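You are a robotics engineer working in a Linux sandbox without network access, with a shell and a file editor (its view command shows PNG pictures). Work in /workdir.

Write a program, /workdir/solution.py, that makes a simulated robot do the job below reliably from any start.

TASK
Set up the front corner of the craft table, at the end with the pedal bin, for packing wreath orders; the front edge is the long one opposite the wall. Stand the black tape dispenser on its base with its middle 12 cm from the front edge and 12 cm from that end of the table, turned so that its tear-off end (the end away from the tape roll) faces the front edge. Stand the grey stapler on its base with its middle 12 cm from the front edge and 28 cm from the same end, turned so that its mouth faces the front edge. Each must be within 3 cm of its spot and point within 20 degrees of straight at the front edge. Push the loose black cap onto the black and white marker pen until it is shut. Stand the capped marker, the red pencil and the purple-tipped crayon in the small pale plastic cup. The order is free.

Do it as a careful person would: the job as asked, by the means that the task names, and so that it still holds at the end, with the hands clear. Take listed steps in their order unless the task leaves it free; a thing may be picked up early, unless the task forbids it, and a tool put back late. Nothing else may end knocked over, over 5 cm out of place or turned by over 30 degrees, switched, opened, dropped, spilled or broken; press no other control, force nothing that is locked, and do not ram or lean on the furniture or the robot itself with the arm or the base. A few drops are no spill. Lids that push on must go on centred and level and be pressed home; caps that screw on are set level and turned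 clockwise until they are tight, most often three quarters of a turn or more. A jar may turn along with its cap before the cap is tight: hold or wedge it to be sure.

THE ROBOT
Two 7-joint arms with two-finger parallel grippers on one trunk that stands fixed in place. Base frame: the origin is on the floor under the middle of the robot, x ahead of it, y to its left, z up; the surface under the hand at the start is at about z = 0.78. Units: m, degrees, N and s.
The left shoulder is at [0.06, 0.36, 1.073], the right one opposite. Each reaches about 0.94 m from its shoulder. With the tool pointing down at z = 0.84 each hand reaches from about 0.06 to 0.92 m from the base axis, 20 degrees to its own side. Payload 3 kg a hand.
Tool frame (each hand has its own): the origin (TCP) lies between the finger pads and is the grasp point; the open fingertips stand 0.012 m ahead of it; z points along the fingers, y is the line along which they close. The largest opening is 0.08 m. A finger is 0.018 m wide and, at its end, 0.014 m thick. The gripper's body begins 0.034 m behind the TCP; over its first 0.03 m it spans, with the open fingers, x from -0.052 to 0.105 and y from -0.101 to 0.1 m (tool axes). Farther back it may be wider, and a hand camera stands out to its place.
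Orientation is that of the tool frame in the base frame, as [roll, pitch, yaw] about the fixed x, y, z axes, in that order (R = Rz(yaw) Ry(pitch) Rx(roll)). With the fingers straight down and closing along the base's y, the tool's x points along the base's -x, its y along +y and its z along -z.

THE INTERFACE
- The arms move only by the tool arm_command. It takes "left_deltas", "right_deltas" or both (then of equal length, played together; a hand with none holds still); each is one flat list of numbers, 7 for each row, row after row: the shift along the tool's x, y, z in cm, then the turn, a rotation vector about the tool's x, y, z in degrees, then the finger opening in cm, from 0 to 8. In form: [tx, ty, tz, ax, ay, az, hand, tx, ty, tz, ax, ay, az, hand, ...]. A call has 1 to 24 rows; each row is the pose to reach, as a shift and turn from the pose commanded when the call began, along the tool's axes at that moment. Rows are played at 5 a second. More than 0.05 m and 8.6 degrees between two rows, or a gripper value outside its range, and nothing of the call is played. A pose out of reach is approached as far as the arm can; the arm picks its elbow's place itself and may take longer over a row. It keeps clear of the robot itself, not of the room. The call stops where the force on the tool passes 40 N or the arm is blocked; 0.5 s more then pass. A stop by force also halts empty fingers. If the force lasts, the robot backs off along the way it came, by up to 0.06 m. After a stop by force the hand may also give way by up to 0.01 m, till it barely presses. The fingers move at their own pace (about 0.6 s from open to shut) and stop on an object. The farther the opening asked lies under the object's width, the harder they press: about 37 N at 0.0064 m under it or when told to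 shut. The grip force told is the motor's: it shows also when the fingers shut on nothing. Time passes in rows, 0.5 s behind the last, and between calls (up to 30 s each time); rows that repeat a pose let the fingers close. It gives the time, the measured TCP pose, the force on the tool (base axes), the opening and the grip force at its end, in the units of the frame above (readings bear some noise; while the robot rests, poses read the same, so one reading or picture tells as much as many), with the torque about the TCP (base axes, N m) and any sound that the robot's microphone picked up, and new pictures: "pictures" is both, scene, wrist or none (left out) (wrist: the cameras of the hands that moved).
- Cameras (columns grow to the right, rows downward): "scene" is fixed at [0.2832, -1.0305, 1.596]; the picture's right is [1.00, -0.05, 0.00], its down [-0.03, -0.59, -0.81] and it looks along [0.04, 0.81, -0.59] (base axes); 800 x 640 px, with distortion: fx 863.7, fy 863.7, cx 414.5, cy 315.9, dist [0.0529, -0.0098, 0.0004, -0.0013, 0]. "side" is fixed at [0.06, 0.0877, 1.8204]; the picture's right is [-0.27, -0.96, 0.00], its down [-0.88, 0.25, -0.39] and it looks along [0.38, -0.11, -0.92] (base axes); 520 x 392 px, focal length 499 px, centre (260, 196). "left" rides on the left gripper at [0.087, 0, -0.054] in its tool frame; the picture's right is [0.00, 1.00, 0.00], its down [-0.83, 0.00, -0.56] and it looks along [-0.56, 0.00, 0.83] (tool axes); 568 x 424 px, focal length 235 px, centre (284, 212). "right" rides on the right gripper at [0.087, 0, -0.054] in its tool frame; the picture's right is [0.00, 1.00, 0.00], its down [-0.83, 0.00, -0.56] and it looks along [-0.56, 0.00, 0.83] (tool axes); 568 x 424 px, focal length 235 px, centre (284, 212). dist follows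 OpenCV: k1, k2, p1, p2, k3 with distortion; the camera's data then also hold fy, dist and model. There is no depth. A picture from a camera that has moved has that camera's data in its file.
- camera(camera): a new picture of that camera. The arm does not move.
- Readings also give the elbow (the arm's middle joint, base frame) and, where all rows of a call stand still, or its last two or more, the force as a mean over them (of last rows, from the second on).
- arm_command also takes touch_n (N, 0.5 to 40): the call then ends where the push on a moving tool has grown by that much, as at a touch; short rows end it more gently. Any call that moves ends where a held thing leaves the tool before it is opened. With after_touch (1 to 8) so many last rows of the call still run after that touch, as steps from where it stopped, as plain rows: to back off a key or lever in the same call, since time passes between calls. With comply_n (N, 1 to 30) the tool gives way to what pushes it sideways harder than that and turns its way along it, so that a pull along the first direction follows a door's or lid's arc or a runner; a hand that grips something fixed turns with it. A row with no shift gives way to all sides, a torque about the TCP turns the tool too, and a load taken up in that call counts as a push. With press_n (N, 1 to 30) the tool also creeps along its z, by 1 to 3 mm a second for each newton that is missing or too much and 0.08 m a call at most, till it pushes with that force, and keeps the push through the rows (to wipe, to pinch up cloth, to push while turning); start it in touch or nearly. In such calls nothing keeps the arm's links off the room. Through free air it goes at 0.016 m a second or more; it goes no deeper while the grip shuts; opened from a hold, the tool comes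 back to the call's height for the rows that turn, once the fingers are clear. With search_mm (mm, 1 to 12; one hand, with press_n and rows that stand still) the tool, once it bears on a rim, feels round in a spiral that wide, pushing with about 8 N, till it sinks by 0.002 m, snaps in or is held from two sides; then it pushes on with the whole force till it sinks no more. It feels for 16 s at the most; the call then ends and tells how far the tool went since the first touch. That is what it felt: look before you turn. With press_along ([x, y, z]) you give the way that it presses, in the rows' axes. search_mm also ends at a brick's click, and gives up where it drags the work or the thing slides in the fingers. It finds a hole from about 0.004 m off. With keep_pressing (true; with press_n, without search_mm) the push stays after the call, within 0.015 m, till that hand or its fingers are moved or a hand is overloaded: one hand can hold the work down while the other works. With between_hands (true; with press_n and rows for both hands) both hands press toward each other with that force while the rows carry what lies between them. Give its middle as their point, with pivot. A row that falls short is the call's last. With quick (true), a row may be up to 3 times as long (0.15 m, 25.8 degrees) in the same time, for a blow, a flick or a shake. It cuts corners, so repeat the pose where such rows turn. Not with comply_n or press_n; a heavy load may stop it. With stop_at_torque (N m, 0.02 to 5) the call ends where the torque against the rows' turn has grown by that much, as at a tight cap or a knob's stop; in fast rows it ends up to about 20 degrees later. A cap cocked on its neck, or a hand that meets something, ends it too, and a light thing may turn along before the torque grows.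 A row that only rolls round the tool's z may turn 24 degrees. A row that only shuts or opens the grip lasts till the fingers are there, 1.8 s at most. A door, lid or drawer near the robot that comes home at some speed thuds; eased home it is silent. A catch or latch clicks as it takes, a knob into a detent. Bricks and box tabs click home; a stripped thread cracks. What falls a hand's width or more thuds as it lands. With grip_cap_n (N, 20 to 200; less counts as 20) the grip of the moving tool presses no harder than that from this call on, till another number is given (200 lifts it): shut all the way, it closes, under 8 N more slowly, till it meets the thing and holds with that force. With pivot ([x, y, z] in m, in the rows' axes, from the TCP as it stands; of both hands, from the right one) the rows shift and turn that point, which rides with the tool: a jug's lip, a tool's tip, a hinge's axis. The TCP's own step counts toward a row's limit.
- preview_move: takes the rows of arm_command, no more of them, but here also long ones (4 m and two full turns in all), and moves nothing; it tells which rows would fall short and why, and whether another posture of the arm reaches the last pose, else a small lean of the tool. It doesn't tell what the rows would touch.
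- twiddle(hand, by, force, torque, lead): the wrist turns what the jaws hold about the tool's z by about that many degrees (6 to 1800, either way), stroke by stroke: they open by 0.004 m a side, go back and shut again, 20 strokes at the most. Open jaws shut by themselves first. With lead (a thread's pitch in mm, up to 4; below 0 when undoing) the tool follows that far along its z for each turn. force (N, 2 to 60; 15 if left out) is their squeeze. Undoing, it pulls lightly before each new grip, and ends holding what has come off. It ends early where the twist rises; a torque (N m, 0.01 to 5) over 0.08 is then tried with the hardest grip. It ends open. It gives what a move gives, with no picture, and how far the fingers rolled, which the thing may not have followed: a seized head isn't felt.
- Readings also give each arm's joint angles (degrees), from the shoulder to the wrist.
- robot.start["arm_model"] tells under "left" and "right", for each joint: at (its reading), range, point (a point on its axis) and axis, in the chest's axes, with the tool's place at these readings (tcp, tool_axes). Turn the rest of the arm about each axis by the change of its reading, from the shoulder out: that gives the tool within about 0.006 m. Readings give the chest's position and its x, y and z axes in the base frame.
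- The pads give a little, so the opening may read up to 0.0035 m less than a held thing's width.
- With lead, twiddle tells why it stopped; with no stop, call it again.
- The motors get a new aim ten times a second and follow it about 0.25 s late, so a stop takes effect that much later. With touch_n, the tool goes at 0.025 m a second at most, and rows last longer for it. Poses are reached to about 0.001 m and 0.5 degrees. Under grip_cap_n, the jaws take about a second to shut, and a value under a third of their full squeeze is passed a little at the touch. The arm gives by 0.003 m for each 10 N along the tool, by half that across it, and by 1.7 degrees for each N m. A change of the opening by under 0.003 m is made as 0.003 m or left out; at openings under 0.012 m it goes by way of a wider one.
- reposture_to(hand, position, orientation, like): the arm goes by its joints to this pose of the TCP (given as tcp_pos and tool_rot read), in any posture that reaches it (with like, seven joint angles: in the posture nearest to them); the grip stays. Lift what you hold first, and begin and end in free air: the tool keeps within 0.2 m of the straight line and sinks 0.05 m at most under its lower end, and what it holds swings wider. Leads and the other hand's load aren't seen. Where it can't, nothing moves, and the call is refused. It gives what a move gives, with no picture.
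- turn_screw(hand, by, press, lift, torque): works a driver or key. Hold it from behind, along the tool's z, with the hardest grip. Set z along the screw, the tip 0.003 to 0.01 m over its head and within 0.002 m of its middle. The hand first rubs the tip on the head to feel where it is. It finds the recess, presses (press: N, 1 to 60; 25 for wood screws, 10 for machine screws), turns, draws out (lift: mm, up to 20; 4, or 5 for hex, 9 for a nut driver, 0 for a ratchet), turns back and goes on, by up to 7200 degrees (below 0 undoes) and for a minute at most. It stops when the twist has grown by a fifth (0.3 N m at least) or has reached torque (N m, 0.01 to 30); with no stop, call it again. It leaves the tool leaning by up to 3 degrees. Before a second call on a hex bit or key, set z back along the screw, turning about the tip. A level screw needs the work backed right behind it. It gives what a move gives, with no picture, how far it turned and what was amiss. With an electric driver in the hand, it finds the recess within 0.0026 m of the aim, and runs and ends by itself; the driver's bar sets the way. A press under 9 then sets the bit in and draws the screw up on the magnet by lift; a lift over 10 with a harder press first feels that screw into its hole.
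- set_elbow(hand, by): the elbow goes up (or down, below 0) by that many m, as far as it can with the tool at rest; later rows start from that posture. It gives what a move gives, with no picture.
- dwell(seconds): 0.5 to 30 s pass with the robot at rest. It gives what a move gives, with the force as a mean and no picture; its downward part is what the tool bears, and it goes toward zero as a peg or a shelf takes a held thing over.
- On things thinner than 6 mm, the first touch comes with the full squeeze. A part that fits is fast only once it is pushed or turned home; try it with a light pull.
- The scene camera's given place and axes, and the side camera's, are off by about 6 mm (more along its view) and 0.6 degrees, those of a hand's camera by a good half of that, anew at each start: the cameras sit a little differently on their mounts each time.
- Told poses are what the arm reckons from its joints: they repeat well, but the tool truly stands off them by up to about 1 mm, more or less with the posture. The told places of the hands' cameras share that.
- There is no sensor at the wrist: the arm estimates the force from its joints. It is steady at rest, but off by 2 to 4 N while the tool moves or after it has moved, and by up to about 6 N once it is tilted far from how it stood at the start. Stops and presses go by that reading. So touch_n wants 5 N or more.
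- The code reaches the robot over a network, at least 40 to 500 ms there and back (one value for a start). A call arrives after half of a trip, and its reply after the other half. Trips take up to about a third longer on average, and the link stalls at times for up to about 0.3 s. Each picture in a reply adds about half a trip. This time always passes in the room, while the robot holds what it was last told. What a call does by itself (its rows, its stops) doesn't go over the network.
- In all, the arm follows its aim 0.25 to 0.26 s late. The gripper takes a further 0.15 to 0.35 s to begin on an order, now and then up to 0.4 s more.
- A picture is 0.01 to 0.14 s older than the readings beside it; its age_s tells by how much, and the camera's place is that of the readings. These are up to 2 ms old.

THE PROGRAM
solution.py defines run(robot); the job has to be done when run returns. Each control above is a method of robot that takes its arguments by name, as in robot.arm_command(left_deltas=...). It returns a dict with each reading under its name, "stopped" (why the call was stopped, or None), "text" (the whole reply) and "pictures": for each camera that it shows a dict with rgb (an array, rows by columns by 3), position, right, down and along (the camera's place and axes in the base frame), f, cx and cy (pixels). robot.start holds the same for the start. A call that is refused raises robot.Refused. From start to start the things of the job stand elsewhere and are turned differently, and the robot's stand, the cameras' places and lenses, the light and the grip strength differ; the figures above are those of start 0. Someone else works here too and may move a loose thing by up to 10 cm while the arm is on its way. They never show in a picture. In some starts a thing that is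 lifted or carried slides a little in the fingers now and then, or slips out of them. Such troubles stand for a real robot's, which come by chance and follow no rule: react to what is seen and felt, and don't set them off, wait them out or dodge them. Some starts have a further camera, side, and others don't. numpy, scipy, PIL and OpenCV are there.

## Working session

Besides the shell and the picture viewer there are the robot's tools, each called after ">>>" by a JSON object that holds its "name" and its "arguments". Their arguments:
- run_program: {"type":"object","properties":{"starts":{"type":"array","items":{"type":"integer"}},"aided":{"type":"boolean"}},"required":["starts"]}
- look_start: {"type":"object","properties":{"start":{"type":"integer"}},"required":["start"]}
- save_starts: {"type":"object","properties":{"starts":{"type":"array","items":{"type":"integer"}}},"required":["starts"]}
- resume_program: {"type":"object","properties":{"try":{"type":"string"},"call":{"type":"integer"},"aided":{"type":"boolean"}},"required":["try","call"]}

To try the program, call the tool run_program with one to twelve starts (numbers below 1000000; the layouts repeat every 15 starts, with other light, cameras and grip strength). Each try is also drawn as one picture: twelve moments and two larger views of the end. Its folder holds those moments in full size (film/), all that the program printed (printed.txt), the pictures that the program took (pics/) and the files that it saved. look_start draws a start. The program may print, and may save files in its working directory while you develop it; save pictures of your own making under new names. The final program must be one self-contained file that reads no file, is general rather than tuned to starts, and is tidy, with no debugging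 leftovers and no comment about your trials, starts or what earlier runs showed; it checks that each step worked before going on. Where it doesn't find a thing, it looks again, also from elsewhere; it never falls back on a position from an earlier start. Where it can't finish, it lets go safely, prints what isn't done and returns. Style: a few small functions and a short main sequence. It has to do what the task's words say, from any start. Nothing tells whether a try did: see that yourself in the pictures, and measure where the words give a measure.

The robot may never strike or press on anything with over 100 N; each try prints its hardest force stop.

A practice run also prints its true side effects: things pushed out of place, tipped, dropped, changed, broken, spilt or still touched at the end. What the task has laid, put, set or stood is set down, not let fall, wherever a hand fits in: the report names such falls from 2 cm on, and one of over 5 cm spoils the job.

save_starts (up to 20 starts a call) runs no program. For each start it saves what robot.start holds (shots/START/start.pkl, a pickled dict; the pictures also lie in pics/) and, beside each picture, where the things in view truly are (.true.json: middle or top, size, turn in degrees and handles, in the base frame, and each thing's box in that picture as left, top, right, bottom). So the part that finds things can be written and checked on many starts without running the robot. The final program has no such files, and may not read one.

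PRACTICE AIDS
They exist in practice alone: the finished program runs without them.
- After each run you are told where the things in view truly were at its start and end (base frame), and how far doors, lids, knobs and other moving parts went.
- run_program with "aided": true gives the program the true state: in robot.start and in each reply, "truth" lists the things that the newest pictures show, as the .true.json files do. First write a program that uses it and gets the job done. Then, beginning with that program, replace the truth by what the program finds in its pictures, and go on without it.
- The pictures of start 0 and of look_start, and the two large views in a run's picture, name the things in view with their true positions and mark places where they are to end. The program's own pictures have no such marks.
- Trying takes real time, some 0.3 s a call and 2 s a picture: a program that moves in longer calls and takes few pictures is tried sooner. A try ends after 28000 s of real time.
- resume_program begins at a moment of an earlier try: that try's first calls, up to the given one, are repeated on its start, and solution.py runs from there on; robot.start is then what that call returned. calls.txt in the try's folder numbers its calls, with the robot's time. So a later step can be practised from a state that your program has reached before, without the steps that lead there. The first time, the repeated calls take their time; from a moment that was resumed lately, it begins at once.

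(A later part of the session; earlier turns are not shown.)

>>> {"name": "run_program", "arguments": {"starts": [57,58,59,60,61,62,63,64,65,66,67,68], "aided": true}}

```text
start 57: the program ran to its end; ended at 628 s after 278 calls; force stops 0; side effects: none; picture: runs/026_start57/film.png
truly, at the start (base frame, m): marker pen middle [0.691, -0.11, 0.789], turned 0.0 degrees; glue stick cup middle [0.741, 0.017, 0.81], turned 101.0 degrees; pencil middle [0.468, 0.077, 0.784], turned 92.0 degrees; crayon middle [0.637, 0.186, 0.784], turned -40.0 degrees; tape dispenser middle [0.63, 0.0, 0.816], turned -120.0 degrees; craft table right corner top [0.58, -0.21, 0.78], turned -90.0 degrees; stapler middle [0.467, 0.327, 0.796], turned -90.0 degrees; marker pen cap middle [0.69, -0.31, 0.802], turned -90.0 degrees; stapler arm middle [0.467, 0.326, 0.821], turned to -0.0 degrees (shut 0.0, open 9.0)
truly, at the end (base frame, m): marker pen middle [0.744, 0.002, 0.84], turned -175.0 degrees; glue stick cup middle [0.741, 0.016, 0.81], turned 101.0 degrees; pencil middle [0.727, 0.017, 0.87], turned -171.0 degrees; crayon middle [0.738, 0.033, 0.826], turned -144.0 degrees; tape dispenser middle [0.569, -0.306, 0.816], turned 0.0 degrees; craft table right corner top [0.58, -0.21, 0.78], turned -90.0 degrees; stapler middle [0.571, -0.147, 0.796], turned 0.0 degrees
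truly, parts that move: stapler arm turns from 0 (shut) to 9 (open) degrees: -0 at the start, -0 to 0.2 on the way, -0 at the end
Setback: the fingers missed the pencil
Done: the capped marker is in its place.
Done: the dispenser is in its place.
Done: the stapler is in its place.
Done: the crayon is in its place.
Done: the pencil is in its place.
cpu 137 calls 278 MB 398

start 58: the program ran to its end; ended at 496 s after 232 calls; force stops 0; side effects: none; picture: runs/026_start58/film.png
truly, at the start (base frame, m): marker pen middle [0.541, 0.04, 0.789], turned 0.0 degrees; glue stick cup middle [0.598, 0.121, 0.81], turned -67.0 degrees; pencil middle [0.352, 0.206, 0.784], turned -106.0 degrees; crayon middle [0.547, 0.307, 0.784], turned 13.0 degrees; tape dispenser middle [0.48, 0.15, 0.816], turned -120.0 degrees; craft table right corner top [0.43, -0.06, 0.78], turned -90.0 degrees; stapler middle [0.562, 0.5, 0.796], turned -90.0 degrees; stapler arm middle [0.562, 0.499, 0.821], turned to -0.0 degrees (shut 0.0, open 9.0); marker pen cap middle [0.54, -0.16, 0.802], turned -90.0 degrees; small bowl middle [0.71, -0.03, 0.801], turned -90.0 degrees
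truly, at the end (base frame, m): marker pen middle [0.598, 0.105, 0.84], turned 176.0 degrees; glue stick cup middle [0.599, 0.12, 0.81], turned -68.0 degrees; pencil middle [0.617, 0.119, 0.87], turned -53.0 degrees; crayon middle [0.589, 0.13, 0.825], turned -105.0 degrees; tape dispenser middle [0.419, -0.161, 0.816], turned 0.0 degrees; craft table right corner top [0.43, -0.06, 0.78], turned -90.0 degrees; stapler middle [0.423, -0.001, 0.796], turned 1.0 degrees
truly, parts that move: stapler arm turns from 0 (shut) to 9 (open) degrees: -0 at the start, -0 to 0.3 on the way, -0 at the end
Done: the capped marker is in its place.
Done: the dispenser is in its place.
Done: the stapler is in its place.
Done: the crayon is in its place.
Done: the pencil is in its place.
cpu 95 calls 232 MB 428

start 59: the program ran to its end; ended at 523 s after 245 calls; force stops 0; side effects: none; picture: runs/026_start59/film.png
truly, at the start (base frame, m): marker pen middle [0.491, 0.04, 0.789], turned 0.0 degrees; glue stick cup middle [0.565, 0.098, 0.81], turned 170.0 degrees; pencil middle [0.263, 0.138, 0.784], turned -94.0 degrees; crayon middle [0.362, 0.53, 0.784], turned 136.0 degrees; tape dispenser middle [0.451, 0.221, 0.816], turned -120.0 degrees; craft table right corner top [0.38, -0.06, 0.78], turned -90.0 degrees; stapler middle [0.266, 0.341, 0.796], turned -90.0 degrees; small bowl middle [0.66, -0.03, 0.801], turned -90.0 degrees; bead jar lid middle [0.765, -0.105, 0.859], turned -90.0 degrees; marker pen cap middle [0.49, -0.16, 0.802], turned -90.0 degrees; bead jar middle [0.765, -0.105, 0.821], turned -90.0 degrees; sponge middle [0.68, -0.19, 0.796]; stapler arm middle [0.266, 0.34, 0.821], turned to -0.0 degrees (shut 0.0, open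 9.0); paint dish middle [0.835, -0.01, 0.793], turned -90.0 degrees; plywood plaque middle [0.8, 0.13, 0.783], turned -86.0 degrees; brush water jar middle [0.82, -0.21, 0.822], turned -90.0 degrees
truly, at the end (base frame, m): marker pen middle [0.568, 0.082, 0.84], turned -173.0 degrees; glue stick cup middle [0.566, 0.096, 0.81], turned 170.0 degrees; pencil middle [0.552, 0.123, 0.861], turned 95.0 degrees; crayon middle [0.582, 0.092, 0.83], turned -123.0 degrees; tape dispenser middle [0.369, -0.162, 0.816], turned 0.0 degrees; craft table right corner top [0.38, -0.06, 0.78], turned -90.0 degrees; stapler middle [0.369, -0.001, 0.796], turned 0.0 degrees
truly, parts that move: stapler arm turns from 0 (shut) to 9 (open) degrees: -0 at the start, -0 to 0.4 on the way, -0 at the end
Done: the capped marker is in its place.
Done: the dispenser is in its place.
Done: the stapler is in its place.
Done: the crayon is in its place.
Done: the pencil is in its place.
cpu 119 calls 244 MB 431

start 60: the program ran to its end; ended at 521 s after 261 calls; force stops 0; side effects: none; picture: runs/026_start60/film.png
truly, at the start (base frame, m): marker pen middle [0.491, -0.06, 0.789], turned 0.0 degrees; glue stick cup middle [0.578, 0.0, 0.81], turned 92.0 degrees; pencil middle [0.3, 0.03, 0.784], turned -90.0 degrees; crayon middle [0.438, 0.185, 0.784], turned -142.0 degrees; tape dispenser middle [0.43, 0.05, 0.816], turned -120.0 degrees; craft table right corner top [0.38, -0.16, 0.78], turned -90.0 degrees; stapler middle [0.342, 0.365, 0.796], turned -90.0 degrees; bead jar lid middle [0.765, -0.205, 0.859], turned -90.0 degrees; small bowl middle [0.66, -0.13, 0.801], turned -90.0 degrees; bead jar middle [0.765, -0.205, 0.821], turned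 -90.0 degrees; sponge middle [0.68, -0.29, 0.796]; marker pen cap middle [0.49, -0.26, 0.802], turned -90.0 degrees; brush water jar middle [0.82, -0.31, 0.822], turned -90.0 degrees; paint dish middle [0.835, -0.11, 0.793], turned -90.0 degrees; stapler arm middle [0.342, 0.364, 0.821], turned to -0.0 degrees (shut 0.0, open 9.0); plywood plaque middle [0.8, 0.03, 0.783], turned -86.0 degrees
truly, at the end (base frame, m): marker pen middle [0.572, -0.014, 0.841], turned 179.0 degrees; glue stick cup middle [0.579, -0.001, 0.81], turned 93.0 degrees; pencil middle [0.596, 0.004, 0.87], turned 55.0 degrees; crayon middle [0.586, -0.009, 0.823], turned 81.0 degrees; tape dispenser middle [0.37, -0.258, 0.816], turned 0.0 degrees; craft table right corner top [0.38, -0.16, 0.78], turned -90.0 degrees; stapler middle [0.367, -0.097, 0.796], turned 0.0 degrees
truly, parts that move: stapler arm turns from 0 (shut) to 9 (open) degrees: -0 at the start, -0 to 0.6 on the way, -0 at the end
Done: the capped marker is in its place.
Done: the dispenser is in its place.
Done: the stapler is in its place.
Done: the crayon is in its place.
Done: the pencil is in its place.
cpu 104 calls 260 MB 440

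start 61: the program ran to its end; ended at 587 s after 239 calls; force stops 0; side effects: none; picture: runs/026_start61/film.png
truly, at the start (base frame, m): marker pen middle [0.491, 0.04, 0.789], turned 0.0 degrees; glue stick cup middle [0.638, 0.129, 0.81], turned 17.0 degrees; pencil middle [0.27, 0.147, 0.784], turned -77.0 degrees; crayon middle [0.493, 0.408, 0.784], turned 68.0 degrees; tape dispenser middle [0.43, 0.15, 0.816], turned -120.0 degrees; craft table right corner top [0.38, -0.06, 0.78], turned -90.0 degrees; stapler middle [0.369, 0.475, 0.796], turned -90.0 degrees; marker pen cap middle [0.49, -0.16, 0.802], turned -90.0 degrees; stapler arm middle [0.369, 0.474, 0.821], turned to -0.0 degrees (shut 0.0, open 9.0); small bowl middle [0.66, -0.03, 0.801], turned -90.0 degrees; bead jar lid middle [0.765, -0.105, 0.859], turned -90.0 degrees; sponge middle [0.68, -0.19, 0.796]; bead jar middle [0.765, -0.105, 0.821], turned -90.0 degrees; plywood plaque middle [0.8, 0.13, 0.783], turned -86.0 degrees
truly, at the end (base frame, m): marker pen middle [0.638, 0.114, 0.84], turned 180.0 degrees; glue stick cup middle [0.638, 0.129, 0.81], turned 17.0 degrees; pencil middle [0.639, 0.149, 0.865], turned -131.0 degrees; crayon middle [0.645, 0.143, 0.826], turned -53.0 degrees; tape dispenser middle [0.368, -0.158, 0.816], turned 0.0 degrees; craft table right corner top [0.38, -0.06, 0.78], turned -90.0 degrees; stapler middle [0.372, 0.001, 0.796], turned 0.0 degrees
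truly, parts that move: stapler arm turns from 0 (shut) to 9 (open) degrees: -0 at the start, -0 to -0 on the way, -0 at the end
Done: the capped marker is in its place.
Done: the dispenser is in its place.
Done: the stapler is in its place.
Done: the crayon is in its place.
Done: the pencil is in its place.
cpu 117 calls 239 MB 432

start 62: the program ran to its end; ended at 685 s after 325 calls; force stops 0; side effects: none; picture: runs/026_start62/film.png
truly, at the start (base frame, m): marker pen middle [0.541, -0.06, 0.789], turned 0.0 degrees; glue stick cup middle [0.635, 0.009, 0.81], turned -163.0 degrees; pencil middle [0.35, 0.03, 0.784], turned -90.0 degrees; crayon middle [0.386, 0.391, 0.784], turned -78.0 degrees; tape dispenser middle [0.499, 0.117, 0.816], turned -120.0 degrees; craft table right corner top [0.43, -0.16, 0.78], turned -90.0 degrees; stapler middle [0.347, 0.24, 0.796], turned -90.0 degrees; marker pen cap middle [0.54, -0.26, 0.802], turned -90.0 degrees; small bowl middle [0.71, -0.13, 0.801], turned -90.0 degrees; sponge middle [0.73, -0.29, 0.796]; bead jar lid middle [0.815, -0.205, 0.859], turned -90.0 degrees; stapler arm middle [0.347, 0.239, 0.821], turned to -0.0 degrees (shut 0.0, open 9.0); bead jar middle [0.815, -0.205, 0.821], turned -90.0 degrees
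truly, at the end (base frame, m): marker pen middle [0.639, -0.005, 0.841], turned -176.0 degrees; glue stick cup middle [0.636, 0.009, 0.81], turned -163.0 degrees; pencil middle [0.644, 0.038, 0.858], turned -127.0 degrees; crayon middle [0.652, 0.014, 0.83], turned -65.0 degrees; tape dispenser middle [0.419, -0.258, 0.816], turned 0.0 degrees; craft table right corner top [0.43, -0.16, 0.78], turned -90.0 degrees; stapler middle [0.417, -0.098, 0.796], turned 0.0 degrees
truly, parts that move: stapler arm turns from 0 (shut) to 9 (open) degrees: -0 at the start, -0 to 0.1 on the way, -0 at the end
Setback: the fingers missed the pencil
Setback: the pencil slipped out of the fingers
Done: the capped marker is in its place.
Done: the dispenser is in its place.
Done: the stapler is in its place.
Done: the crayon is in its place.
Done: the pencil is in its place.
cpu 166 calls 325 MB 455

start 63: the program ran to its end; ended at 495 s after 233 calls; force stops 0; side effects: none; picture: runs/026_start63/film.png
truly, at the start (base frame, m): marker pen middle [0.541, -0.01, 0.789], turned 0.0 degrees; glue stick cup middle [0.672, 0.069, 0.81], turned -140.0 degrees; pencil middle [0.349, 0.113, 0.784], turned -110.0 degrees; crayon middle [0.431, 0.39, 0.784], turned 10.0 degrees; tape dispenser middle [0.48, 0.1, 0.816], turned -120.0 degrees; craft table right corner top [0.43, -0.11, 0.78], turned -90.0 degrees; stapler middle [0.521, 0.448, 0.796], turned -90.0 degrees; marker pen cap middle [0.54, -0.21, 0.802], turned -90.0 degrees; stapler arm middle [0.521, 0.446, 0.821], turned to -0.0 degrees (shut 0.0, open 9.0); small bowl middle [0.71, -0.08, 0.801], turned -90.0 degrees; sponge middle [0.73, -0.24, 0.796]; bead jar lid middle [0.815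, -0.155, 0.859], turned -90.0 degrees; bead jar middle [0.815, -0.155, 0.821], turned -90.0 degrees
truly, at the end (base frame, m): marker pen middle [0.679, 0.053, 0.84], turned -173.0 degrees; glue stick cup middle [0.675, 0.066, 0.81], turned -138.0 degrees; pencil middle [0.679, 0.096, 0.861], turned -71.0 degrees; crayon middle [0.666, 0.079, 0.827], turned 70.0 degrees; tape dispenser middle [0.42, -0.207, 0.816], turned 0.0 degrees; craft table right corner top [0.43, -0.11, 0.78], turned -90.0 degrees; stapler middle [0.421, -0.047, 0.796], turned 0.0 degrees
truly, parts that move: stapler arm turns from 0 (shut) to 9 (open) degrees: -0 at the start, -0 to -0 on the way, -0 at the end
Done: the capped marker is in its place.
Done: the dispenser is in its place.
Done: the stapler is in its place.
Done: the crayon is in its place.
Done: the pencil is in its place.
cpu 116 calls 233 MB 430

start 64: the program ran to its end; ended at 588 s after 286 calls; force stops 0; side effects: none; picture: runs/026_start64/film.png
truly, at the start (base frame, m): marker pen middle [0.441, 0.04, 0.789], turned 0.0 degrees; glue stick cup middle [0.55, 0.216, 0.81], turned -112.0 degrees; pencil middle [0.265, 0.185, 0.784], turned 85.0 degrees; crayon middle [0.404, 0.482, 0.784], turned -20.0 degrees; tape dispenser middle [0.38, 0.15, 0.816], turned -120.0 degrees; craft table right corner top [0.33, -0.06, 0.78], turned -90.0 degrees; stapler middle [0.395, 0.347, 0.796], turned -90.0 degrees; stapler arm middle [0.395, 0.346, 0.821], turned to -0.0 degrees (shut 0.0, open 9.0); bead jar lid middle [0.715, -0.105, 0.859], turned -90.0 degrees; small bowl middle [0.61, -0.03, 0.801], turned -90.0 degrees; bead jar middle [0.715, -0.105, 0.821], turned -90.0 degrees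; sponge middle [0.63, -0.19, 0.796]; marker pen cap middle [0.44, -0.16, 0.802], turned -90.0 degrees; brush water jar middle [0.77, -0.21, 0.822], turned -90.0 degrees; paint dish middle [0.785, -0.01, 0.793], turned -90.0 degrees
truly, at the end (base frame, m): marker pen middle [0.554, 0.199, 0.84], turned -180.0 degrees; glue stick cup middle [0.552, 0.214, 0.81], turned -110.0 degrees; pencil middle [0.526, 0.228, 0.859], turned -51.0 degrees; crayon middle [0.567, 0.207, 0.825], turned 93.0 degrees; tape dispenser middle [0.32, -0.161, 0.816], turned 0.0 degrees; craft table right corner top [0.33, -0.06, 0.78], turned -90.0 degrees; stapler middle [0.316, -0.004, 0.796], turned -2.0 degrees
truly, parts that move: stapler arm turns from 0 (shut) to 9 (open) degrees: -0 at the start, -0 to 0.2 on the way, -0 at the end
Setback: the stapler slipped out of the fingers
Done: the capped marker is in its place.
Done: the dispenser is in its place.
Done: the stapler is in its place.
Done: the crayon is in its place.
Done: the pencil is in its place.
cpu 167 calls 285 MB 460

start 65: the program ran to its end; ended at 523 s after 236 calls; force stops 1, the hardest at 40 N; side effects: none; picture: runs/026_start65/film.png
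truly, at the start (base frame, m): marker pen middle [0.441, 0.04, 0.789], turned 0.0 degrees; glue stick cup middle [0.453, -0.076, 0.81], turned 33.0 degrees; pencil middle [0.22, 0.184, 0.784], turned -75.0 degrees; crayon middle [0.433, 0.403, 0.784], turned 153.0 degrees; tape dispenser middle [0.38, 0.15, 0.816], turned -120.0 degrees; craft table right corner top [0.33, -0.06, 0.78], turned -90.0 degrees; stapler middle [0.357, 0.319, 0.796], turned -90.0 degrees; bead jar lid middle [0.715, -0.105, 0.859], turned -90.0 degrees; bead jar middle [0.715, -0.105, 0.821], turned -90.0 degrees; stapler arm middle [0.357, 0.318, 0.821], turned to -0.0 degrees (shut 0.0, open 9.0); sponge middle [0.63, -0.19, 0.796]; brush water jar middle [0.77, -0.21, 0.822], turned -90.0 degrees; small bowl middle [0.61, -0.03, 0.801], turned -90.0 degrees; marker pen cap middle [0.44, -0.16, 0.802], turned -90.0 degrees; paint dish middle [0.785, -0.01, 0.793], turned -90.0 degrees; craft brush middle [0.89, -0.149, 0.784], turned -87.0 degrees
truly, at the end (base frame, m): marker pen middle [0.454, -0.092, 0.84], turned 179.0 degrees; glue stick cup middle [0.454, -0.078, 0.81], turned 34.0 degrees; pencil middle [0.452, -0.049, 0.864], turned 126.0 degrees; crayon middle [0.438, -0.077, 0.83], turned -86.0 degrees; tape dispenser middle [0.318, -0.159, 0.816], turned 0.0 degrees; craft table right corner top [0.33, -0.06, 0.78], turned -90.0 degrees; stapler middle [0.315, 0.001, 0.796], turned 0.0 degrees
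truly, parts that move: stapler arm turns from 0 (shut) to 9 (open) degrees: -0 at the start, -0 to -0 on the way, -0 at the end
Done: the capped marker is in its place.
Done: the dispenser is in its place.
Done: the stapler is in its place.
Done: the crayon is in its place.
Done: the pencil is in its place.
cpu 119 calls 236 MB 460

start 66: the program ran to its end; ended at 417 s after 360 calls; force stops 0; side effects: none; picture: runs/026_start66/film.png
truly, at the start (base frame, m): marker pen middle [0.491, -0.11, 0.789], turned 0.0 degrees; glue stick cup middle [0.551, -0.204, 0.81], turned 113.0 degrees; pencil middle [0.304, 0.159, 0.784], turned -94.0 degrees; crayon middle [0.405, 0.322, 0.784], turned 92.0 degrees; tape dispenser middle [0.43, 0.0, 0.816], turned -120.0 degrees; craft table right corner top [0.38, -0.21, 0.78], turned -90.0 degrees; stapler middle [0.302, 0.341, 0.796], turned -90.0 degrees; bead jar lid middle [0.765, -0.255, 0.859], turned -90.0 degrees; sponge middle [0.68, -0.34, 0.796]; marker pen cap middle [0.49, -0.31, 0.802], turned -90.0 degrees; bead jar middle [0.765, -0.255, 0.821], turned -90.0 degrees; small bowl middle [0.66, -0.18, 0.801], turned -90.0 degrees; brush water jar middle [0.82, -0.36, 0.822], turned -90.0 degrees; welcome sign middle [0.763, 0.472, 0.801], turned -84.0 degrees; paint dish middle [0.835, -0.16, 0.793], turned -90.0 degrees
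truly, at the end (base frame, m): marker pen middle [0.491, -0.11, 0.789], turned 0.0 degrees; glue stick cup middle [0.551, -0.204, 0.81], turned 113.0 degrees; pencil middle [0.304, 0.159, 0.784], turned -94.0 degrees; crayon middle [0.405, 0.322, 0.784], turned 92.0 degrees; tape dispenser middle [0.43, 0.0, 0.816], turned -120.0 degrees; craft table right corner top [0.38, -0.21, 0.78], turned -90.0 degrees; stapler middle [0.302, 0.341, 0.796], turned -90.0 degrees; stapler arm middle [0.302, 0.34, 0.821], turned to -0.0 degrees (shut 0.0, open 9.0); marker pen cap middle [0.49, -0.31, 0.802], turned -90.0 degrees
truly, parts that move: stapler arm turns from 0 (shut) to 9 (open) degrees: -0 at the start, -0 to -0 on the way, -0 at the end
Setback: the cup is not to be seen
Setback: the cup is not to be seen
Setback: the dispenser is not to be seen
Setback: the dispenser is not to be seen
Setback: the stapler is not to be seen
Setback: the stapler is not to be seen
Setback: the cup is not to be seen
Setback: the cup is not to be seen
Setback: the cup is not to be seen
Setback: the cup is not to be seen
Setback: the dispenser is not to be seen
Setback: the dispenser is not to be seen
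Setback: the stapler is not to be seen
Setback: the stapler is not to be seen
Setback: the cup is not to be seen
Setback: the cup is not to be seen
Not done: the capped marker is not in its place.
Not done: the dispenser is not in its place.
Not done: the stapler is not in its place.
Not done: the crayon is not in its place.
Not done: the pencil is not in its place.
cpu 33 calls 360 MB 300

start 67: the program ran to its end; ended at 518 s after 251 calls; force stops 0; side effects: none; picture: runs/026_start67/film.png
truly, at the start (base frame, m): marker pen middle [0.541, -0.01, 0.789], turned 0.0 degrees; glue stick cup middle [0.714, 0.135, 0.81], turned -107.0 degrees; pencil middle [0.384, 0.138, 0.784], turned 97.0 degrees; crayon middle [0.402, 0.281, 0.784], turned -20.0 degrees; tape dispenser middle [0.519, 0.145, 0.816], turned -120.0 degrees; craft table right corner top [0.43, -0.11, 0.78], turned -90.0 degrees; stapler middle [0.371, 0.441, 0.796], turned -90.0 degrees; stapler arm middle [0.371, 0.44, 0.821], turned to -0.0 degrees (shut 0.0, open 9.0); marker pen cap middle [0.54, -0.21, 0.802], turned -90.0 degrees; bead jar lid middle [0.815, -0.155, 0.859], turned -90.0 degrees; sponge middle [0.73, -0.24, 0.796]; small bowl middle [0.71, -0.08, 0.801], turned -90.0 degrees; bead jar middle [0.815, -0.155, 0.821], turned -90.0 degrees; brush water jar middle [0.87, -0.26, 0.822], turned -90.0 degrees
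truly, at the end (base frame, m): marker pen middle [0.717, 0.119, 0.841], turned 178.0 degrees; glue stick cup middle [0.714, 0.134, 0.81], turned -107.0 degrees; pencil middle [0.697, 0.133, 0.87], turned 123.0 degrees; crayon middle [0.714, 0.149, 0.825], turned -150.0 degrees; tape dispenser middle [0.42, -0.208, 0.816], turned 0.0 degrees; craft table right corner top [0.43, -0.11, 0.78], turned -90.0 degrees; stapler middle [0.422, -0.046, 0.796], turned 1.0 degrees
truly, parts that move: stapler arm turns from 0 (shut) to 9 (open) degrees: -0 at the start, -0 to 0.1 on the way, -0 at the end
Done: the capped marker is in its place.
Done: the dispenser is in its place.
Done: the stapler is in its place.
Done: the crayon is in its place.
Done: the pencil is in its place.
cpu 116 calls 251 MB 431

start 68: the program ran to its end; ended at 498 s after 237 calls; force stops 0; side effects: none; picture: runs/026_start68/film.png
truly, at the start (base frame, m): marker pen middle [0.491, 0.04, 0.789], turned 0.0 degrees; glue stick cup middle [0.555, 0.159, 0.81], turned -15.0 degrees; pencil middle [0.262, 0.139, 0.784], turned 88.0 degrees; crayon middle [0.408, 0.375, 0.784], turned 132.0 degrees; tape dispenser middle [0.43, 0.15, 0.816], turned -120.0 degrees; craft table right corner top [0.38, -0.06, 0.78], turned -90.0 degrees; stapler middle [0.5, 0.491, 0.796], turned -90.0 degrees; stapler arm middle [0.5, 0.489, 0.821], turned to -0.0 degrees (shut 0.0, open 9.0); small bowl middle [0.66, -0.03, 0.801], turned -90.0 degrees; bead jar lid middle [0.765, -0.105, 0.859], turned -90.0 degrees; marker pen cap middle [0.49, -0.16, 0.802], turned -90.0 degrees; bead jar middle [0.765, -0.105, 0.821], turned -90.0 degrees; sponge middle [0.68, -0.19, 0.796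]; paint dish middle [0.835, -0.01, 0.793], turned -90.0 degrees; brush water jar middle [0.82, -0.21, 0.822], turned -90.0 degrees; plywood plaque middle [0.8, 0.13, 0.783], turned -86.0 degrees
truly, at the end (base frame, m): marker pen middle [0.555, 0.144, 0.84], turned -163.0 degrees; glue stick cup middle [0.555, 0.158, 0.81], turned -15.0 degrees; pencil middle [0.542, 0.131, 0.859], turned 88.0 degrees; crayon middle [0.572, 0.158, 0.83], turned -40.0 degrees; tape dispenser middle [0.367, -0.162, 0.816], turned 0.0 degrees; craft table right corner top [0.38, -0.06, 0.78], turned -90.0 degrees; stapler middle [0.37, -0.002, 0.796], turned 0.0 degrees
truly, parts that move: stapler arm turns from 0 (shut) to 9 (open) degrees: -0 at the start, -0 to -0 on the way, -0 at the end
Done: the capped marker is in its place.
Done: the dispenser is in its place.
Done: the stapler is in its place.
Done: the crayon is in its place.
Done: the pencil is in its place.
cpu 112 calls 237 MB 430
```

```bash
cd /workdir; ls runs | tail -20; head -c 5000 runs/026_start66/log.txt
```

```text
023_start51
023_start52
023_start53
023_start54
023_start55
023_start56
024_start53
025_start39
026_start57
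026_start58
026_start59
026_start60
026_start61
026_start62
026_start63
026_start64
026_start65
026_start66
026_start67
026_start68
[0]  > survey
[0]    > overview
[5]        truth marker [0.491, -0.11, 0.789] 0.0 90 pic 1
[5]        truth cup [0.551, -0.204, 0.81] 113.0 0 pic 1
[5]        truth pencil [0.304, 0.159, 0.784] -94.0 0 pic 1
[5]        truth crayon [0.405, 0.322, 0.784] 92.0 0 pic 1
[5]        truth dispenser [0.43, 0.0, 0.816] -120.0 0 pic 1
[5]        truth stapler [0.302, 0.341, 0.796] -90.0 0 pic 1
[5]        truth cap [0.49, -0.31, 0.802] -90.0 0 pic 1
[11]      camera [ 2.1  0.6 -1.2]
[22]      camera [-5.5 -4.   3.5]
[22]    stock 0.78 [ 0.963 -0.429  0.78 ] {}
[22]    > feel_table
[22]    stock 0.78 [ 0.963 -0.429  0.78 ] {}
[22]  > stand_in_cup capped marker
[22]    SETBACK the cup is not to be seen
[22]  > let_go
[24]  > survey
[24]    > overview
[44]    stock 0.78 [ 0.963 -0.429  0.78 ] {}
[44]  > stand_in_cup capped marker
[44]    SETBACK the cup is not to be seen
[44]  > let_go
[46]  > survey
[46]    > overview
[68]    stock 0.78 [ 0.963 -0.429  0.78 ] {}
[68]  > stand_on_spot dispenser
[68]    > look_from_side dispenser
[68]      SETBACK the dispenser is not to be seen
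[68]  > let_go
[70]  > survey
[70]    > overview
[90]    stock 0.78 [ 0.963 -0.429  0.78 ] {}
[90]  > stand_on_spot dispenser
[90]    > look_from_side dispenser
[90]      SETBACK the dispenser is not to be seen
[90]  > let_go
[92]  > survey
[92]    > overview
[112]    stock 0.78 [ 0.963 -0.429  0.78 ] {}
[112]  > stand_on_spot stapler
[112]    > look_from_side stapler
[112]      SETBACK the stapler is not to be seen
[112]  > let_go
[114]  > survey
[114]    > overview
[134]    stock 0.78 [ 0.963 -0.429  0.78 ] {}
[134]  > stand_on_spot stapler
[134]    > look_from_side stapler
[134]      SETBACK the stapler is not to be seen
[134]  > let_go
[136]  > survey
[136]    > overview
[156]    stock 0.78 [ 0.963 -0.429  0.78 ] {}
[156]  > stand_in_cup crayon
[156]    SETBACK the cup is not to be seen
[156]  > let_go
[158]  > survey
[158]    > overview
[178]    stock 0.78 [ 0.963 -0.429  0.78 ] {}
[178]  > stand_in_cup crayon
[178]    SETBACK the cup is not to be seen
[178]  > let_go
[180]  > survey
[180]    > overview
[200]    stock 0.78 [ 0.963 -0.429  0.78 ] {}
[200]  > stand_in_cup capped marker
[200]    SETBACK the cup is not to be seen
[200]  > let_go
[202]  > survey
[202]    > overview
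[222]    stock 0.78 [ 0.963 -0.429  0.78 ] {}
[222]  > stand_in_cup capped marker
[222]    SETBACK the cup is not to be seen
[222]  > let_go
[224]  > survey
[224]    > overview
[244]    stock 0.78 [ 0.963 -0.429  0.78 ] {}
[244]  > stand_on_spot dispenser
[244]    > look_from_side dispenser
[244]      SETBACK the dispenser is not to be seen
[244]  > let_go
[246]  > survey
[246]    > overview
[266]    stock 0.78 [ 0.963 -0.429  0.78 ] {}
[266]  > stand_on_spot dispenser
[266]    > look_from_side dispenser
[266]      SETBACK the dispenser is not to be seen
[266]  > let_go
[268]  > survey
[268]    > overview
[290]    stock 0.78 [ 0.963 -0.429  0.78 ] {}
[290]  > stand_on_spot stapler
[290]    > look_from_side stapler
[290]      SETBACK the stapler is not to be seen
[290]  > let_go
[292]  > survey
[292]    > overview
[314]    stock 0.78 [ 0.963 -0.429  0.78 ] {}
[314]  > stand_on_spot stapler
[314]    > look_from_side stapler
[314]      SETBACK the stapler is not to be seen
[314]  > let_go
[316]  > survey
[316]    > overview
[336]    stock 0.78 [ 0.963 -0.429  0.78 ] {}
[336]  > stand_in_cup crayon
[336]    SETBACK the cup is not to be seen
[336]  > let_go
[338]  > survey
[338]    > overview
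[358]    stock 0.78 [ 0.963 -0.429  0.78 ] {}
[358]  > stand_in_cup crayon
[358]    SETBACK the cup is not to be seen
[358]  > let_go
```

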